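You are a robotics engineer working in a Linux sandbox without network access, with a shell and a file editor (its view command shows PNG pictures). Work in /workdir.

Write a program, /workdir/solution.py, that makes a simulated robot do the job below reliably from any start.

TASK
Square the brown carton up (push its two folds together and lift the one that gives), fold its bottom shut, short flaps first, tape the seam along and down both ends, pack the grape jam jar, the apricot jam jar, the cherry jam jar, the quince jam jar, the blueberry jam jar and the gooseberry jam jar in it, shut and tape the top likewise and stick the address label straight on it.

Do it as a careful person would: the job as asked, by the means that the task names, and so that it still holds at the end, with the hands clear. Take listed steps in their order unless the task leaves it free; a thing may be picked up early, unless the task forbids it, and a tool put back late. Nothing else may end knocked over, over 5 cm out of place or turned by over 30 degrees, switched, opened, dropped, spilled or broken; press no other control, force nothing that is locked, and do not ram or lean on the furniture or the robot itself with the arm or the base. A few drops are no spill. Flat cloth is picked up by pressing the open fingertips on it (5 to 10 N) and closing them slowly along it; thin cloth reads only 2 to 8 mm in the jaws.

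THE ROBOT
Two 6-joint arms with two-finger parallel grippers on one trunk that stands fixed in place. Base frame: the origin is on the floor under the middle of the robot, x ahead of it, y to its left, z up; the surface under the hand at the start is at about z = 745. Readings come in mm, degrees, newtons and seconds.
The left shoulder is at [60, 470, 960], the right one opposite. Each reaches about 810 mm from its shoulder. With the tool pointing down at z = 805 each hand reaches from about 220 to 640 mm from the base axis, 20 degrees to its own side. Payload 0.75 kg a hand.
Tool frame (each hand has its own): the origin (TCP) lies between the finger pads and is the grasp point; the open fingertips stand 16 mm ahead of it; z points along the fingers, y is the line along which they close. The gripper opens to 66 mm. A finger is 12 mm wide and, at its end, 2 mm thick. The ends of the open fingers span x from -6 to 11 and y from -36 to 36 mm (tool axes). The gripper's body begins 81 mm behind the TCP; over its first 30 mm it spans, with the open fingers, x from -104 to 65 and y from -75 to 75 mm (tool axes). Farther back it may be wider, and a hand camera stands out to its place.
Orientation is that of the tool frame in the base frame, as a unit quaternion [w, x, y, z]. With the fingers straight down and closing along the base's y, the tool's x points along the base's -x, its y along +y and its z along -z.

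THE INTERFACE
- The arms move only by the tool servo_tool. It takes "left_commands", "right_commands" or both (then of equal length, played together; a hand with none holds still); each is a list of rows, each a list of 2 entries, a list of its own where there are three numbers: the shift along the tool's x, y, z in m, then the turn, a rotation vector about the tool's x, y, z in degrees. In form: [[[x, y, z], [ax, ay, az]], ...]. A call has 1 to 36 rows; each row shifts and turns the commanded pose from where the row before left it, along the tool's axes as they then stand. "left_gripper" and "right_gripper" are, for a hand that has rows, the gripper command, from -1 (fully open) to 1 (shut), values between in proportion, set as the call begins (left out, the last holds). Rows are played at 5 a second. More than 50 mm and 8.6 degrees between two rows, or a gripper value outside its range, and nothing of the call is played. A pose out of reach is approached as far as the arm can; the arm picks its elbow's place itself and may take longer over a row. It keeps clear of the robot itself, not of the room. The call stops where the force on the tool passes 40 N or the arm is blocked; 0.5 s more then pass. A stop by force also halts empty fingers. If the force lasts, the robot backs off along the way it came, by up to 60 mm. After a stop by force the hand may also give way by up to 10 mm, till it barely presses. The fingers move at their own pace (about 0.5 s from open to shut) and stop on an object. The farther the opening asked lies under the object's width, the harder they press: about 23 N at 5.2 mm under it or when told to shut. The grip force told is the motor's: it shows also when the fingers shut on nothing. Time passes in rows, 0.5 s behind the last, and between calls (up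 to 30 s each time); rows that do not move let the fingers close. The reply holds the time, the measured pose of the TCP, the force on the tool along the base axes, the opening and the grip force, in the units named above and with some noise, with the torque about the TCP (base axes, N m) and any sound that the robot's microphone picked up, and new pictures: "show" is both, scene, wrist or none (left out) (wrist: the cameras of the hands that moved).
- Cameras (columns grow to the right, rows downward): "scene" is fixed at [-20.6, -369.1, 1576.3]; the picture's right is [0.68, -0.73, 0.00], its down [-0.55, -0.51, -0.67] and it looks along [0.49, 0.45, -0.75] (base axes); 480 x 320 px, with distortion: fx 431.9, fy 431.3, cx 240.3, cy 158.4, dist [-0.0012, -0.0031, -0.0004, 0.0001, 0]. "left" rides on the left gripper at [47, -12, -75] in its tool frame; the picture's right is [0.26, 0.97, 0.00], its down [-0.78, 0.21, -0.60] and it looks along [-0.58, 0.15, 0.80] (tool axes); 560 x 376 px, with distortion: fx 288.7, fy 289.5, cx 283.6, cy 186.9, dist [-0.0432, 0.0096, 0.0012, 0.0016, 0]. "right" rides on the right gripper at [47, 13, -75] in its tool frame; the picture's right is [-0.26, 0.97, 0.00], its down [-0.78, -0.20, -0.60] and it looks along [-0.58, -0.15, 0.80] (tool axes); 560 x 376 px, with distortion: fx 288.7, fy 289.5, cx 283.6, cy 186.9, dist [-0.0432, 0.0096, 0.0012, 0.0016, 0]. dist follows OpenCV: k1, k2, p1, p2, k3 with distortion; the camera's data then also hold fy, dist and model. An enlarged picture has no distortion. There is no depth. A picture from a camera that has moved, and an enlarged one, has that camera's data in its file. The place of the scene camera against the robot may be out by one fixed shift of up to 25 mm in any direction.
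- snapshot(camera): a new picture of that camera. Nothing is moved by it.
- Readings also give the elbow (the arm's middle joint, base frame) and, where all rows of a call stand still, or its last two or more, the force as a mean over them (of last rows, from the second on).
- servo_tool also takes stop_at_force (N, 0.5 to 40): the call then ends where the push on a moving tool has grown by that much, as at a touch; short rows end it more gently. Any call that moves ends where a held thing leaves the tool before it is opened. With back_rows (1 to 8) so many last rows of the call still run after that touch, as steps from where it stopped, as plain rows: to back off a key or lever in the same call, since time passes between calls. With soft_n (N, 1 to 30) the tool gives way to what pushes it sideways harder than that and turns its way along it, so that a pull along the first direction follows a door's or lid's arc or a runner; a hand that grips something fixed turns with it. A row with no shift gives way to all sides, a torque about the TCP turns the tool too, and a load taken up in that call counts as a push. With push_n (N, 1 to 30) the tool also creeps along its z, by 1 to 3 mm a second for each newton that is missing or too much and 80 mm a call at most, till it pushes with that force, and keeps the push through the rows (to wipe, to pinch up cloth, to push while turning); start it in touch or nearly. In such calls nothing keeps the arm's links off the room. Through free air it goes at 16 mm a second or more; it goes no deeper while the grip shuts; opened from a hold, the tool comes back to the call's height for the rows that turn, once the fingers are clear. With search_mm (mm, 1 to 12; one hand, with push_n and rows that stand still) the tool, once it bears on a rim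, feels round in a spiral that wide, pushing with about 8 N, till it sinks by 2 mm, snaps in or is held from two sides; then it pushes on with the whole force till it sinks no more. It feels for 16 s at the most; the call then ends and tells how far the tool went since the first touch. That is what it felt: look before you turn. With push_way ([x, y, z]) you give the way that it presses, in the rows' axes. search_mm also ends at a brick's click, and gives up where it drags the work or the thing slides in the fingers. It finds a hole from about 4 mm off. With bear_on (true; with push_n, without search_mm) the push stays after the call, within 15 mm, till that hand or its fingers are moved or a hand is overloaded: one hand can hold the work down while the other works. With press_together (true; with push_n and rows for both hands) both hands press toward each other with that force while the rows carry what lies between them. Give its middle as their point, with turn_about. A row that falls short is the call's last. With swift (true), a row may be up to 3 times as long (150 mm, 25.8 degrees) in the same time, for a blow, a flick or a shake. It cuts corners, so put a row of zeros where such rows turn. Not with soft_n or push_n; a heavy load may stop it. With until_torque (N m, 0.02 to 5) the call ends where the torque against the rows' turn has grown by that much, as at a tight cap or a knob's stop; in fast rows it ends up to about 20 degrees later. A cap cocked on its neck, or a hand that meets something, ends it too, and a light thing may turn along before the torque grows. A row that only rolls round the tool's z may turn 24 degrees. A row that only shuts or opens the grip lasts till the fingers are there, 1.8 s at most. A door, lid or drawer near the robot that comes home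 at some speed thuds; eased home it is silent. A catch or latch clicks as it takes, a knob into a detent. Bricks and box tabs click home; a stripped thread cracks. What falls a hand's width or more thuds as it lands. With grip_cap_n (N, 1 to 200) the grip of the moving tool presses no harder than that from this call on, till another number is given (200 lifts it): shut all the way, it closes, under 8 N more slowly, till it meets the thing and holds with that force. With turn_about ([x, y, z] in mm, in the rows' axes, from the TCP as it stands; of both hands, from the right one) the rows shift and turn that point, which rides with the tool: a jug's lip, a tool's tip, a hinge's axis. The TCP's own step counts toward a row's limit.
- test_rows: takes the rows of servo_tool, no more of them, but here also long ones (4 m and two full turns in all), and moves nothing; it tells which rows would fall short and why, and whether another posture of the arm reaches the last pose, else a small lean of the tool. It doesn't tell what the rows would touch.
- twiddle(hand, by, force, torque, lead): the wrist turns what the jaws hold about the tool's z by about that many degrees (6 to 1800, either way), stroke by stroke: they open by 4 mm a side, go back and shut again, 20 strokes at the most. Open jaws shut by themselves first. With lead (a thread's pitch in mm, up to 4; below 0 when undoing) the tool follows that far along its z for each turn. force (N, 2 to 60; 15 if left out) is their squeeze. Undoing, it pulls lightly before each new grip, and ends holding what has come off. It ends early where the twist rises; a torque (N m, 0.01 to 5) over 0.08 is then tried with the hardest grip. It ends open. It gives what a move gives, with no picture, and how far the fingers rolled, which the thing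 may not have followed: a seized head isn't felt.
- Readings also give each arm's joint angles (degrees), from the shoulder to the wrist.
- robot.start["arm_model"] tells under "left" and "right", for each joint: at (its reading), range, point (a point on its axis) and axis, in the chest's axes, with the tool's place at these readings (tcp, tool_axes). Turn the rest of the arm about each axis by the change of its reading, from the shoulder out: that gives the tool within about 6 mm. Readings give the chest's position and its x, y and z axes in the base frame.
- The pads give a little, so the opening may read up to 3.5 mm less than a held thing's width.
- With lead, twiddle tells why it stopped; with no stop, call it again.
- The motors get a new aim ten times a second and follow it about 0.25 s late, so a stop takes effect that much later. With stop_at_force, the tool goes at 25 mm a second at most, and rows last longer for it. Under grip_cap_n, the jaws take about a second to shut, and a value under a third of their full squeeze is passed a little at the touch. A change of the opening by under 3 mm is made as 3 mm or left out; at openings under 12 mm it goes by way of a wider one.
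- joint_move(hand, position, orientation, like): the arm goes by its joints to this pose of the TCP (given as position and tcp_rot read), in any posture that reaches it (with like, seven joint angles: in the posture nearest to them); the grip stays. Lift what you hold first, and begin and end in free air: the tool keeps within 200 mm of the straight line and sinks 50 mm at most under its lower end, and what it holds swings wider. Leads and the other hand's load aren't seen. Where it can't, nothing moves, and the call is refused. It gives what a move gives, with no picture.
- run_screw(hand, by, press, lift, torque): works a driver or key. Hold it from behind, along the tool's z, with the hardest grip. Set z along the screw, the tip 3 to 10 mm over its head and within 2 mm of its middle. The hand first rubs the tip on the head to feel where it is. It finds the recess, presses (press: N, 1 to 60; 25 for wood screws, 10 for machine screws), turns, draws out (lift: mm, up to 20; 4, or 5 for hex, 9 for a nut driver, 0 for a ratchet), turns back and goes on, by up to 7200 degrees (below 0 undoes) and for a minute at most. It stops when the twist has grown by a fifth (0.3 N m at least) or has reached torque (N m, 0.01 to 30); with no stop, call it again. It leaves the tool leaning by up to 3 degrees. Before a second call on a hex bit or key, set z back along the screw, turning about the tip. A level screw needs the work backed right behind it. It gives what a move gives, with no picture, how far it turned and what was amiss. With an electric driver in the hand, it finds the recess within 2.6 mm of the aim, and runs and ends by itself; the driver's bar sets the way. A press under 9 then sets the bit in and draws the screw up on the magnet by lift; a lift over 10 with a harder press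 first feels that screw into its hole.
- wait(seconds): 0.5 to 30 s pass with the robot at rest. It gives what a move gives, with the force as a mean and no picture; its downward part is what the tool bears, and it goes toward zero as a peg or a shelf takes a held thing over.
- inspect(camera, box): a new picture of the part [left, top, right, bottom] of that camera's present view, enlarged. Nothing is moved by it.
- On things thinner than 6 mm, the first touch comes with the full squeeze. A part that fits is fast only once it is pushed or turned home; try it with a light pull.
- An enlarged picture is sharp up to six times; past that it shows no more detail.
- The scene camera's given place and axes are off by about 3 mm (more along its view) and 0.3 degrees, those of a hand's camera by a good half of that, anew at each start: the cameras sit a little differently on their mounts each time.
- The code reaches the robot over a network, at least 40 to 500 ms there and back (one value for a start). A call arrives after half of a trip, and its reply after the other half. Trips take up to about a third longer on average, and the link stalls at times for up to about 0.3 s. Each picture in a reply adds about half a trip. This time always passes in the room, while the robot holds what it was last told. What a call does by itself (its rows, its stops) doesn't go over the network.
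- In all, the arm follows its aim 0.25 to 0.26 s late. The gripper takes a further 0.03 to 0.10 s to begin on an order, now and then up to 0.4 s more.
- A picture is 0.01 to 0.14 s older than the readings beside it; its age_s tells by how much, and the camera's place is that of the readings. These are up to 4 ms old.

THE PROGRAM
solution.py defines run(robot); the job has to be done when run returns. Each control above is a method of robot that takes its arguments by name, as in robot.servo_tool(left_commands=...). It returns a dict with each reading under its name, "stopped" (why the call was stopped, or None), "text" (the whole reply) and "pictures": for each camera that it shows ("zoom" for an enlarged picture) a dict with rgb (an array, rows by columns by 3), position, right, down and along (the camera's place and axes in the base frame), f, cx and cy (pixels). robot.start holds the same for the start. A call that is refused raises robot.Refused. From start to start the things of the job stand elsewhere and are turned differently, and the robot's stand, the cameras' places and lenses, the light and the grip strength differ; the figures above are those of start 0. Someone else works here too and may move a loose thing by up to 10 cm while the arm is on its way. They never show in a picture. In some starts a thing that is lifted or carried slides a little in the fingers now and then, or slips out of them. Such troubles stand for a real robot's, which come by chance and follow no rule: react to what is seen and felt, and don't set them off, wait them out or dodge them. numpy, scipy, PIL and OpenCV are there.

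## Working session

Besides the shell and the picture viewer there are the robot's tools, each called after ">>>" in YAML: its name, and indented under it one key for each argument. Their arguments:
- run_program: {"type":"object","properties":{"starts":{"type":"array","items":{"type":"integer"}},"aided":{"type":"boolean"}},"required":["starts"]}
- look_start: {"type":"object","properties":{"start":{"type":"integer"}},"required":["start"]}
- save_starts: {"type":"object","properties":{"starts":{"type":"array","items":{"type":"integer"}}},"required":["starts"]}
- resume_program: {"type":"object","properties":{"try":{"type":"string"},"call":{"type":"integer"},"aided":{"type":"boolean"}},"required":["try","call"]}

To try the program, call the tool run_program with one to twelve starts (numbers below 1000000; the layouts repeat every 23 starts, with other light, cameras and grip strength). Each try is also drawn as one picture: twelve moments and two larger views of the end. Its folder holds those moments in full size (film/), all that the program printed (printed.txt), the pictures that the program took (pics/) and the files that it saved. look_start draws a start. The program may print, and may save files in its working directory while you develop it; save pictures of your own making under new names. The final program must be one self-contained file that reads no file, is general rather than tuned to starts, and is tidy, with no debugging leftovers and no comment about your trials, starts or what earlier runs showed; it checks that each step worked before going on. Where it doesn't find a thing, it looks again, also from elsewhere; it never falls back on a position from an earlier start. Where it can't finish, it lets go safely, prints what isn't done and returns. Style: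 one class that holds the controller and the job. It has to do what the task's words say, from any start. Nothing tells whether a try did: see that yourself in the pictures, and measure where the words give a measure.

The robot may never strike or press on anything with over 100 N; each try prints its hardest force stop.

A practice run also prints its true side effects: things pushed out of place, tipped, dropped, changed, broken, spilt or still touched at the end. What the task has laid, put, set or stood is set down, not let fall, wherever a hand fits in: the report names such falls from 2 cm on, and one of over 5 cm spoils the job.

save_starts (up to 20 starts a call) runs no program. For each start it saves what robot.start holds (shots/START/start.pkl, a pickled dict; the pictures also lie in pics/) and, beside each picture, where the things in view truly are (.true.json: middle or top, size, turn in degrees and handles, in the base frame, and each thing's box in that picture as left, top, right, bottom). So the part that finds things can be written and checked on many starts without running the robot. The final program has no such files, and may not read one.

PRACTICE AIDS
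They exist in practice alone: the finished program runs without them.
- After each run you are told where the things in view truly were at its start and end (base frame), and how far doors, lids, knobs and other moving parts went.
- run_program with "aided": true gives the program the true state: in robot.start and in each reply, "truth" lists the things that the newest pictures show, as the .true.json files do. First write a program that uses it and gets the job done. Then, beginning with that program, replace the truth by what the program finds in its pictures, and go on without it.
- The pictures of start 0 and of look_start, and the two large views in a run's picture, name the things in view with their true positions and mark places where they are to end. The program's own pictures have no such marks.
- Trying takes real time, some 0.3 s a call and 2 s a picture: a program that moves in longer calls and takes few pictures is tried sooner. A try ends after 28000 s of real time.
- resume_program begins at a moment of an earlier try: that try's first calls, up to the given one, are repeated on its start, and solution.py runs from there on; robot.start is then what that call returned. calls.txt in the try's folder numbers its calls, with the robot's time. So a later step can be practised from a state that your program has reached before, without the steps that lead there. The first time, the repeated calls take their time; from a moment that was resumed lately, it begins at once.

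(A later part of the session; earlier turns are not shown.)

```bash
cd /workdir && ls && wc -l *.py
```

```text
__pycache__
ana.py
bot.py
cal.pkl
cal1.py
cal2.py
cal3.py
cal4.py
cal5.py
cal6.py
cal7.py
core.py
dev.py
e1.py
e10.py
e11.py
e12.py
e13.py
e14.py
e15.py
e16.py
e17.py
e2.py
e3.py
e4.py
e5.py
e6.py
e7.py
e8.py
e9.py
fitk.py
gun.py
kin.py
lay.py
mk.sh
mont.py
mosaic.py
pics
runs
savecal.py
shots
show.sh
sk.py
solution.py
start0
t1.py
t2.py
t3.py
t4.py
v
    27 ana.py
   110 bot.py
    47 cal1.py
    24 cal2.py
    46 cal3.py
    43 cal4.py
    25 cal5.py
    17 cal6.py
    25 cal7.py
   558 core.py
   116 dev.py
    22 e1.py
    12 e10.py
    34 e11.py
    25 e12.py
    25 e13.py
    18 e14.py
    16 e15.py
    12 e16.py
    20 e17.py
    25 e2.py
     3 e3.py
    22 e4.py
    28 e5.py
    12 e6.py
     6 e7.py
    23 e8.py
     8 e9.py
    27 fitk.py
     8 gun.py
    45 kin.py
    22 lay.py
    16 mont.py
    23 mosaic.py
     5 savecal.py
    62 sk.py
   756 solution.py
    17 t1.py
    11 t2.py
    26 t3.py
     9 t4.py
  2376 total
```

```bash
cd /workdir && cat core.py
```

```text
"""Set up a flat carton, pack six jam jars in it, tape it shut and label it."""
import itertools

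import cv2
import numpy as np
from scipy.optimize import least_squares
from scipy.spatial.transform import Rotation

HANDS = ("left", "right")
EX, EY, EZ = np.eye(3)
TABLE = 745.0

# The arm: its six joints leave out the third reading, which never moves.
SIDE = {"left": -1, "right": 1}
SHOULDER = {"left": np.array([60, 470, 960.0]), "right": np.array([60, -470, 960.0])}
LIMITS = np.array([[-175, 175], [-104, 70], [2, 178], [-175, 175], [-105, 126], [-175, 175.0]])
UPPER_ARM, FOREARM, HAND, ELBOW_BEND = 305.94, 300.0, 199.7, 11.31
FRICTION = np.array([0.27, 0.62, 0.45, 0.1, 0.13, 0.3])
SOFTNESS = np.array([0.65, 0.17, 0.145, 0.51, 0.41, 1.0])
TIP = np.array([3, 0, 16.0])
NO_LOAD = 0.0, np.zeros(3)

# The carton's half sizes outside, and its board.
LONG, SHORT, HIGH, BOARD = 103.5, 73.5, 48.5, 3.5


def vec(*a):
    return np.array(a, float)


def unit(v):
    return np.asarray(v, float) / np.linalg.norm(v)


def rot(axis, degrees):
    return cv2.Rodrigues(np.asarray(axis, float) * np.radians(degrees))[0]


def rotvec(R):
    return Rotation.from_matrix(R).as_rotvec(degrees=True)


def cos(degrees):
    return np.cos(np.radians(degrees))


def sin(degrees):
    return np.sin(np.radians(degrees))


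def wrap(degrees):
    return (degrees + 180) % 360 - 180


def frame(z, x=None, y=None):
    """Axes with the given z, and x or y as near as may be to the one given."""
    z = unit(z)
    if x is None:
        x = np.cross(y, z)
    x = unit(x - z * (z @ x))
    return np.c_[x, np.cross(z, x), z]


def down(yaw=0.0, pitch=0.0, roll=0.0):
    """Tool axes with the fingers down; a negative pitch leans them toward the yaw's way."""
    return rot(EZ, yaw) @ rot(EY, pitch) @ rot(EX, roll) @ np.diag([-1.0, 1, -1])


def chain(hand, q):
    """Elbow, wrist, tool axes and joint axes at these joint angles."""
    s = SIDE[hand]
    R1 = rot(EZ, s * q[0])
    R3 = R1 @ rot(EY, q[1] + q[2])
    R4 = R3 @ rot(EZ, s * q[3])
    R = R4 @ rot(EY, q[4]) @ rot(EZ, s * q[5])
    elbow = SHOULDER[hand] + R1 @ rot(EY, q[1] + ELBOW_BEND) @ EZ * UPPER_ARM
    axes = np.array([s * EZ, R1[:, 1], R1[:, 1], s * R3[:, 2], R4[:, 1], s * R[:, 2]])
    return elbow, elbow + R3[:, 2] * FOREARM, R, axes


def fk(hand, q):
    _, wrist, R, _ = chain(hand, q)
    return wrist + R[:, 2] * HAND, R


def ik(hand, p, R, near=None, flip=0):
    """Joint angles for a pose: those nearest to `near`, else with the given wrist flip."""
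    s = SIDE[hand]
    w = p - R[:, 2] * HAND - SHOULDER[hand]
    d = np.linalg.norm(w)
    if not 60 < d < UPPER_ARM + FOREARM - 1:
        return None
    q1 = np.degrees(np.arctan2(w[1], w[0]))
    lift = np.degrees(np.arccos((UPPER_ARM**2 + d * d - FOREARM**2) / (2 * UPPER_ARM * d)))
    bend = np.degrees(np.arccos((UPPER_ARM**2 + FOREARM**2 - d * d) / (2 * UPPER_ARM * FOREARM)))
    q2 = np.degrees(np.arctan2(np.hypot(w[0], w[1]), w[2])) - lift - ELBOW_BEND
    q3 = 180 - bend + ELBOW_BEND
    M = (rot(EZ, q1) @ rot(EY, q2 + q3)).T @ R
    q4, q6 = np.degrees([np.arctan2(M[1, 2], M[0, 2]), np.arctan2(M[2, 1], -M[2, 0])])
    q5 = np.degrees(np.arccos(np.clip(M[2, 2], -1, 1)))
    both = [vec(s * q1, q2, q3, s * q4, q5, s * q6),
            vec(s * q1, q2, q3, s * wrap(q4 + 180), -q5, s * wrap(q6 + 180))]
    if near is None:
        return both[flip]
    return min((near + wrap(q - near) for q in both), key=lambda q: abs(q - near).sum())


def margin(q):
    """Degrees left to the nearest joint limit."""
    return -999.0 if q is None else min((q - LIMITS[:, 0]).min(), (LIMITS[:, 1] - q).min())


def sag(hand, q, load, push):
    """Degrees by which each joint gives way to gravity and to the tool's push.

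    The load is a mass and its place in the tool; the push is a force in the base frame and its place in the tool.
    """
    elbow, wrist, R, axes = chain(hand, q)
    shoulder, weight = SHOULDER[hand], -9.81 * EZ
    forces = [((shoulder + elbow) / 2, 0.3 * weight), ((elbow + wrist) / 2, 0.6 * weight),
              (wrist + R @ vec(-12, 0, 70), weight), (wrist + R @ (load[1] + HAND * EZ), load[0] * weight),
              (wrist + R @ (push[3:] + HAND * EZ), -push[:3])]
    places, forces = np.array(forces).transpose(1, 0, 2)
    pivots = zip([shoulder] * 2 + [elbow] + [wrist] * 3, (0, 0, 1, 2, 2, 2), axes)
    return SOFTNESS * [np.cross(places[k:] - pivot, forces[k:]).sum(0) @ axis for pivot, k, axis in pivots] / 1000


def carton_boxes(middle, axes, bottom=70.0, top=70.0):
    """The carton with its flaps standing out by so much; its x is the long way and its z goes to the top."""
    return [block((-LONG, -SHORT, -HIGH - bottom), (LONG, SHORT, HIGH + top), middle, axes)]


def block(low, high, place=(0, 0, 0), axes=np.eye(3)):
    """A box from corner to corner in the given frame, as its middle, axes and half sizes."""
    low, high = vec(*low), vec(*high)
    return place + axes @ (low + high) / 2, axes, abs(high - low) / 2


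def skin(box, spacing=15.0):
    """Points all over the faces of a box."""
    middle, axes, half = box
    grid = np.stack(np.meshgrid(*[np.linspace(-1, 1, 2 + int(2 * h / spacing)) for h in half]), -1).reshape(-1, 3)
    return middle + (grid[abs(grid).max(1) == 1] * half) @ axes.T


def gaps(points, boxes):
    """Each point's distance from the nearest box; negative inside one."""
    out = np.full(len(points), 999.0)
    for middle, axes, half in boxes:
        d = abs((points - middle) @ axes) - half
        out = np.minimum(out, np.sqrt((np.maximum(d, 0) ** 2).sum(1)) + np.minimum(d.max(1), 0))
    return out


# The gripper's body in the tool frame: rail, hand camera, depth camera and motor.
BODY = [block((-22, -75, -108), (22, 75, -81)), block((20, -28, -104), (65, 28, -76)),
        block((-104, -23, -147), (-40, 23, -103)), block((-42, -32, -200), (28, 32, -108))]
BODY_SKIN = np.concatenate([skin(box, 22) for box in BODY])
PLATFORM = block((-300, -700, 780), (175, 700, 833))


def finger_skin(width, start=0.0):
    """Points on the edges of both tapered fingers, from `start` mm behind their tips."""
    t = np.linspace(start, 90, 7)
    x, inner, outer = np.minimum(6 + 0.33 * t, 30), 0.09 * t, np.minimum(2 + 0.42 * t, 24)
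    return np.concatenate([np.c_[TIP[0] + a * x, b * (width / 2 + y), TIP[2] - t]
                           for a in (-1, 1) for b in (-1, 1) for y in (inner, outer)])


def arm_shape(hand, q, width=66.0, start=0.0):
    """Points and radii that cover the gripper and the forearm."""
    elbow, wrist, R, _ = chain(hand, q)
    tool = wrist + (np.r_[BODY_SKIN, finger_skin(width, start)] + HAND * EZ) @ R.T
    links = np.linspace(wrist, elbow, 9)
    return np.r_[tool, links], np.r_[np.zeros(len(tool)), np.full(len(links), 42.0)]


def clearance(hand, q, boxes, width=66.0, start=0.0):
    points, radii = arm_shape(hand, q, width, start)
    return (gaps(points, boxes) - radii).min()


def follow(hand, poses, q):
    """Joint angles along the poses, going on from q; None if one is out of reach."""
    out = []
    for p, R in poses:
        q = ik(hand, p, R, q)
        if q is None:
            return None
        out.append(q)
    return np.array(out)


def ease(hand, poses, boxes=(), width=66.0, start=0.0, q=None):
    """How well a path suits the arm (below 0: not at all), and its joint angles in the best posture."""
    best = -999.0, None
    for first in [q] if q is not None else [ik(hand, *poses[0], flip=f) for f in (0, 1)]:
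        angles = None if first is None else follow(hand, poses, first)
        if angles is not None:
            value = min(2 * ((angles - LIMITS[:, 0]).min() - 6), 2 * ((LIMITS[:, 1] - angles).min() - 6),
                        2 * (abs(angles[:, 4]).min() - 10), 2 * (angles[:, 2].min() - 28))
            if value > best[0]:
                best = value, angles
    if best[0] > -20 and len(boxes):
        best = min([best[0]] + [clearance(hand, q, boxes, width, start) - 4 for q in best[1]]), best[1]
    return best


def arms_apart(q):
    """Least distance between the two arms at these joint angles."""
    elbow, wrist, R, _ = chain("left", q["left"])
    p = wrist + HAND * R[:, 2]
    boxes = [(p + R @ middle, R, half) for middle, _, half in BODY]
    boxes += [block((-20, -45, -81), (20, 45, -20), p, R),
              block((-40, -40, -30), (40, 40, FOREARM), wrist, frame(elbow - wrist, x=EZ + 0.01))]
    return clearance("right", q["right"], boxes)


def project(view, points):
    """Pixels of base-frame points in a view; points behind the camera land far outside."""
    X = (np.asarray(points, float) - view["C"]) @ view["R"]
    z = np.maximum(X[..., 2], 1e-3)
    x, y = np.clip(X[..., 0] / z, -2, 2), np.clip(X[..., 1] / z, -2, 2)
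    k1, k2, p1, p2, _ = view["dist"]
    r2 = x * x + y * y
    g = 1 + k1 * r2 + k2 * r2 * r2
    return np.stack([view["cx"] + view["f"] * (x * g + 2 * p1 * x * y + p2 * (r2 + 2 * x * x)),
                     view["cy"] + view["fy"] * (y * g + p1 * (r2 + 2 * y * y) + 2 * p2 * x * y)], -1)


def sample(image, pixels, nearest=False):
    """The image's values at an array of pixels; zero outside."""
    u = np.asarray(pixels, np.float32)
    flat = u if u.ndim == 3 else u.reshape(1, -1, 2)
    out = cv2.remap(image, flat[..., 0], flat[..., 1], cv2.INTER_NEAREST if nearest else cv2.INTER_LINEAR)
    return out.reshape(u.shape[:-1] + image.shape[2:])


class Packer:
    """The controller of both arms, the camera work and the job."""

    def __init__(self, robot):
        self.robot = robot
        self.last = robot.start
        self.offset = {h: np.zeros(6) for h in HANDS}
        self.mount = {h: np.zeros(6) for h in HANDS}
        self.trim = {h: np.zeros(6) for h in HANDS}
        self.load = {h: NO_LOAD for h in HANDS}
        self.held = {h: () for h in HANDS}
        self.command, self.q, self.slack, self.push = {}, {}, {}, {}
        for hand in HANDS:
            self.resync(hand)

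    # ------------------------------------------------------------------ arm control

    def call(self, tool, **arguments):
        reply = getattr(self.robot, tool)(**arguments)
        if "left_position" in reply:
            self.last = reply
        return reply

    def read_joints(self, hand):
        return np.delete(np.array(self.last[hand + "_joint angles"], float), 2)

    def read_pose(self, hand):
        w, x, y, z = self.last[hand + "_tcp_rot"]
        return vec(*self.last[hand + "_position"]), Rotation.from_quat([x, y, z, w]).as_matrix()

    def measured(self, hand):
        """Where the tool truly is."""
        return fk(hand, self.read_joints(hand) + self.offset[hand])

    def aim(self, hand):
        """Where the tool was last meant to be."""
        return fk(hand, self.q[hand])

    def resync(self, hand):
        """Take the present pose as the commanded one, as the robot does after a stop."""
        self.command[hand] = self.read_pose(hand)
        self.q[hand] = self.read_joints(hand) + self.offset[hand]
        self.slack[hand], self.push[hand] = np.zeros(6), np.r_[0, 0, 0, TIP]

    def motor_pose(self, hand, q, slack):
        """The pose to command so that the soft joints come to q against gravity, friction and the push."""
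        q = q - sag(hand, q, self.load[hand], self.push[hand]) + FRICTION * slack + self.trim[hand]
        return fk(hand, q - self.offset[hand])

    def line(self, start, waypoints, step=30.0, turn=6.0, about=(0, 0, 0)):
        """Poses along straight legs, on which the tool point `about` moves evenly."""
        (p0, R0), poses = start, []
        for p, R in waypoints:
            R = R0 if R is None else R
            v, a, b = rotvec(R0.T @ R), p0 + R0 @ about, p + R @ about
            n = int(np.ceil(max(1, np.linalg.norm(p - p0) / step, np.linalg.norm(v) / turn)))
            for t in np.arange(1, n + 1) / n:
                Rt = R0 @ rot(v, t)
                poses.append((a + (b - a) * t - Rt @ about, Rt))
            p0, R0 = p, R
        return poses

    def track(self, hand, poses, q):
        """Joint angles along the poses, going on from q; None if one is out of reach."""
        out = []
        for p, R in poses:
            q = ik(hand, p, R, q)
            if q is None or margin(q - self.offset[hand]) < 1.5:
                return None
            out.append(q)
        return out

    def play(self, paths, grips=None, pushes=None, rest=2, show="none", **options):
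        """Move the hands through their lists of poses together, and let them come to rest.

        On the way each hand's push goes over to the one given: a force and, if not the fingertips, its place.
        """
        count = max(len(poses) for poses in paths.values())
        plans = {}
        for hand, poses in paths.items():
            angles = self.track(hand, poses, self.q[hand])
            if angles is None:
                raise RuntimeError(f"the {hand} hand can't reach its place")
            angles = [self.q[hand]] + angles
            angles += angles[-1:] * (count + rest - len(poses))
            slack, plans[hand], old = self.slack[hand], [], self.push[hand]
            new = np.r_[(pushes or {}).get(hand, old), TIP][:6]
            for k, (before, q) in enumerate(zip(angles, angles[1:])):
                slack = np.clip(slack + (q - before) / 0.15, -1, 1)
                plans[hand].append((q, slack, old + (new - old) * min(1, (k + 1) / count)))
            if rest:
                plans[hand].append((angles[-1], np.zeros(6), new))
        total = len(plans[hand])
        for first in range(0, total, 36):
            arguments = dict(options, show=show if first + 36 >= total else "none")
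            for hand, plan in plans.items():
                rows = []
                for self.q[hand], self.slack[hand], self.push[hand] in plan[first:first + 36]:
                    (p0, R0), (p, R) = self.command[hand], self.motor_pose(hand, self.q[hand], self.slack[hand])
                    rows.append([(R0.T @ (p - p0) / 1000).tolist(), rotvec(R0.T @ R).tolist()])
                    self.command[hand] = p, R
                arguments[hand + "_commands"] = rows
                if grips and hand in grips:
                    arguments[hand + "_gripper"] = float(1 - np.clip(grips[hand], 0, 66) / 33)
            reply = self.call("servo_tool", **arguments)
            short = [hand for hand in paths if f"{hand} hand out of reach" in reply["text"]]
            if reply["stopped"] or short:
                for hand in paths if reply["stopped"] else short:
                    self.resync(hand)
                break
        return reply

    def move(self, hand, *waypoints, step=30.0, turn=6.0, about=(0, 0, 0), grip=None, **options):
        poses = self.line(self.aim(hand), waypoints, step, turn, about)
        return self.play({hand: poses}, None if grip is None else {hand: grip}, **options)

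    def shift(self, hand, by, **options):
        return self.move(hand, (self.aim(hand)[0] + by, None), **options)

    def grip(self, hand, width, **options):
        self.play({hand: [self.aim(hand)] * 2}, {hand: width}, **options)
        return self.last[hand + "_gripper_width"]

    def settle(self, hand, within=1.5):
        """Trim away what is left between the aim and the measured pose."""
        for _ in range(2):
            if np.linalg.norm(self.measured(hand)[0] - self.aim(hand)[0]) < within:
                return
            error = self.q[hand] - self.read_joints(hand) - self.offset[hand]
            self.trim[hand] = self.trim[hand] + 0.7 * error
            self.slack[hand] = np.clip(error / 0.2, -1, 1)
            self.play({hand: [self.aim(hand)]})

    def swing(self, hand, q):
        """Go straight to these joint angles, by the joints."""
        self.trim[hand], self.push[hand] = np.zeros(6), np.r_[0, 0, 0, TIP]
        position, axes = self.motor_pose(hand, q, 0)
        x, y, z, w = Rotation.from_matrix(axes).as_quat().tolist()
        reply = self.call("joint_move", hand=hand, position=position.tolist(), orientation=[w, x, y, z],
                          like=np.insert(q - self.offset[hand], 2, 0).tolist())
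        self.command[hand], self.q[hand], self.slack[hand] = (position, axes), q, np.zeros(6)
        if reply["stopped"]:
            self.resync(hand)
        return reply

    def room(self, hand, q, boxes):
        """Distance of the arm and its load from the boxes and from the other arm."""
        room = min(clearance(hand, q, boxes), arms_apart({**self.q, hand: q}))
        if len(self.held[hand]):
            p, R = fk(hand, q)
            room = min(room, gaps(p + self.held[hand] @ R.T, boxes).min())
        return room

    def route(self, hand, goal):
        """Joint angles by way of which the arm gets to the goal through free air."""
        start, boxes = self.q[hand], self.obstacles()
        ends = [(q, self.room(hand, q, boxes)) for q in (start, goal)]

        def free(a, b):
            for q in np.linspace(a, b, 3 + int(abs(b - a).max() / 4))[1:-1]:
                need = min([30] + [room - 3 + 0.5 * abs(q - end).max() for end, room in ends])
                if self.room(hand, q, boxes) < need:
                    return False
            return True

        def exits(q):
            p, R = fk(hand, q)
            ways = [ik(hand, p + up * EZ - back * R[:, 2], R, q) for up, back in ((70, 0), (50, 50), (150, 0), (130, 80))]
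            return [[]] + [[way] for way in ways if margin(way) > 6 and free(q, way)]

        random = np.random.default_rng(0)
        pairs = sorted(itertools.product(exits(start), exits(goal)), key=lambda pair: len(pair[0] + pair[1]))
        for attempt in range(len(pairs) + 400):
            out, back = pairs[attempt % len(pairs)]
            between = []
            if attempt >= len(pairs):
                share = random.random(6) if attempt % 2 else random.random()
                q = start + (goal - start) * share + random.normal([0, -15, -10, 0, 0, 0], [15, 15, 15, 20, 20, 20])
                if margin(q) < 8 or abs(q[4]) < 12 or q[2] < 30:
                    continue
                between = [q]
            legs = (out or [start]) + between + (back or [goal])
            if all(free(a, b) for a, b in zip(legs, legs[1:])):
                return out + between + back + [goal]
        raise RuntimeError(f"the {hand} arm finds no free way")

    def travel(self, hand, goal):
        for q in self.route(hand, goal):
            self.swing(hand, q)

    def go(self, hand, *poses):
        """Travel to the first pose, in the posture that suits all of them best."""
        value, angles = ease(hand, self.line(poses[0], poses))
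        if value < -10:
            raise RuntimeError(f"the {hand} hand can't reach its place")
        self.travel(hand, angles[0])

    # ------------------------------------------------------------------ cameras

    def view(self, picture, hand=None):
        """A picture with its camera's data; a hand's camera is put where it truly is."""
        axes = np.array([picture["right"], picture["down"], picture["along"]], float).T
        view = {"rgb": picture["rgb"], "hand": hand, "f": picture["f"], "fy": picture.get("fy", picture["f"]),
                "cx": picture["cx"], "cy": picture["cy"], "dist": picture.get("dist", (0,) * 5),
                "C": vec(*picture["position"]), "R": Rotation.from_matrix(axes).as_matrix()}
        if hand:
            p, R = self.read_pose(hand)
            view["q"] = ik(hand, p, R, self.read_joints(hand))
            view["in_tool"] = (view["C"] - p) @ R, R.T @ view["R"]
            view["clear"] = self.clear_of_fingers(view["rgb"])
            view["C"], view["R"] = self.camera_pose(view, self.offset[hand], self.mount[hand])
        return view

    def camera_pose(self, view, offset, mount):
        p, R = fk(view["hand"], view["q"] + offset)
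        place, axes = view["in_tool"]
        return p + R @ (place + mount[:3]), R @ rot(mount[3:], 1) @ axes

    def clear_of_fingers(self, rgb):
        """Mask of a hand's picture without the large black shapes at its lower rim."""
        level = cv2.GaussianBlur(rgb.max(2), (0, 0), 1.5)
        dark = (level < 0.27 * np.percentile(level, 85)).astype(np.uint8)
        dark = cv2.morphologyEx(dark, cv2.MORPH_OPEN, np.ones((5, 5)))
        _, parts = cv2.connectedComponents(dark)
        rim = np.r_[parts[-1], parts[110:, 0], parts[110:, -1]]
        fingers = np.isin(parts, rim[rim > 0]).astype(np.uint8)
        return cv2.erode(1 - fingers, np.ones((7, 7)), borderValue=0)

    # ------------------------------------------------------------------ survey and calibration

    def survey(self):
        """Pictures of the whole table from both hands, in varied postures."""
        stations = [(330, 440, 1090, 0, 0), (470, 480, 1090, -45, 8), (400, 400, 1100, -100, 5),
                    (300, 330, 1060, -10, -12), (400, 260, 1080, 35, 12), (330, 190, 1050, 95, 0),
                    (370, 170, 1010, 125, 12), (300, 230, 1090, 60, -10)]
        views = [self.view(self.robot.start["pictures"][h], h) for h in HANDS]
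        for k, (x, y, z, yaw, pitch) in enumerate(stations):
            paths = {}
            for hand, s in SIDE.items():
                pose = vec(x, -s * y, z), down(s * yaw, pitch)
                paths[hand] = self.line(self.aim(hand), [pose], 36, 6.5)
            reply = self.play(paths, {h: 66 for h in HANDS}, show="wrist")
            views += [self.view(reply["pictures"][h], h) for h in HANDS]
        return views

    def table_features(self, view):
        """SIFT features of the view laid flat on the table: places, rays and descriptors."""
        cell, height = 1.25, TABLE + 5
        x, y = np.meshgrid(np.arange(170, 900, cell), np.arange(-750, 750, cell))
        plane = np.stack([x, y, np.full_like(x, height)], -1)
        pixels = project(view, plane)
        flat = sample(cv2.cvtColor(view["rgb"], cv2.COLOR_RGB2GRAY), pixels)
        mask = sample(cv2.erode(view["clear"], np.ones((7, 7))), pixels, nearest=True)
        mask[np.linalg.norm(plane - view["C"], axis=-1) > 2.0 * (view["C"][2] - TABLE)] = 0
        sift = cv2.SIFT_create(contrastThreshold=0.01, edgeThreshold=12)
        keys = {(round(k.pt[0]), round(k.pt[1])): k for k in sift.detect(flat, mask) if k.size > 3}
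        for key in keys.values():
            key.angle = 0
        keys, descriptors = sift.compute(flat, list(keys.values()))
        if len(keys) < 10:
            return None
        places = np.array([[170 + k.pt[0] * cell, -750 + k.pt[1] * cell, height] for k in keys])
        return places, (places - view["C"]) @ view["R"], np.sqrt(descriptors / descriptors.sum(1, keepdims=True))

    def match_features(self, one, other):
        distance = np.sqrt(np.maximum(2 - 2 * one[2] @ other[2].T, 0))
        distance[np.linalg.norm(one[0][:, None] - other[0], axis=2) > 95] = 2
        best, two = distance.argmin(1), np.partition(distance, 1, axis=1)
        mutual = distance.argmin(0)[best] == np.arange(len(best))
        i = np.flatnonzero(mutual & (two[:, 0] < np.minimum(0.85 * two[:, 1], 0.55)))
        if len(i) >= 10:
            _, inliers = cv2.findHomography(one[0][i, :2], other[0][best[i], :2], cv2.RANSAC, 2.5)
            if inliers is not None and inliers.sum() >= 10:
                i = i[inliers[:, 0] > 0][:80]
                return one[1][i], other[1][best[i]]
        return None

    def calibrate(self, views):
        """Find the joints' zero errors and the cameras' seats that make all views agree on the table."""
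        features = [self.table_features(v) for v in views]
        pairs, rays = [], []
        for a in range(len(views)):
            for b in range(a):
                found = features[a] and features[b] and self.match_features(features[a], features[b])
                if found:
                    pairs += [(a, b)] * len(found[0])
                    rays.append(np.stack(found, 1))
        if len(pairs) < 200:
            return False
        pairs, rays = np.array(pairs), np.concatenate(rays)
        spread = np.tile([1.5, 0.4, 0.4, 3, 3, 3, 1.7, 1.7, 1.7, 0.17, 0.17, 0.17], 2)

        def misfit(x):
            x = dict(zip(HANDS, x.reshape(2, 2, 6)))
            C, R = (np.array(a)[pairs] for a in zip(*[self.camera_pose(v, *x[v["hand"]]) for v in views]))
            ways = np.einsum("nkij,nkj->nki", R, rays)
            ways /= -ways[..., 2:]
            gap, parallax = (a[:, 0, :2] - a[:, 1, :2] for a in (C + ways * (C[..., 2:] - TABLE), ways))
            size = np.linalg.norm(parallax, axis=1) + 1e-6
            across = (gap[:, 0] * parallax[:, 1] - gap[:, 1] * parallax[:, 0]) / size
            along = (gap * parallax).sum(1) / size
            on_carton = along - 11.5 * size
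            return np.r_[across, np.where(abs(on_carton) < 0.5 * abs(along), on_carton, along)]

        x = np.ravel([(self.offset[h], self.mount[h]) for h in HANDS])
        for scale in (30, 15, 8, 4, 2, 1.5, 1, 1, 0.8, 0.8, 0.8, 0.8):
            r = misfit(x)
            J = np.array([misfit(x + d) - r for d in np.eye(24) * 1e-3]).T.clip(-0.05, 0.05) / 1e-3
            weight = 0.1 / (scale**2 + r * r)
            x = x - np.linalg.solve(J.T @ (J * weight[:, None]) + np.diag(spread**-2), J.T @ (weight * r) + x / spread**2)
        for hand, (offset, mount) in zip(HANDS, x.reshape(2, 2, 6)):
            self.q[hand] = self.q[hand] + offset - self.offset[hand]
            self.offset[hand], self.mount[hand] = offset, mount
        for view in views:
            view["C"], view["R"] = self.camera_pose(view, self.offset[view["hand"]], self.mount[view["hand"]])
        self.note("calibrated", len(pairs), np.median(abs(misfit(x))), x.reshape(2, 12).round(2).tolist())
        return np.median(abs(misfit(x))) < 1.2

    def note(self, *words):
        pass
```

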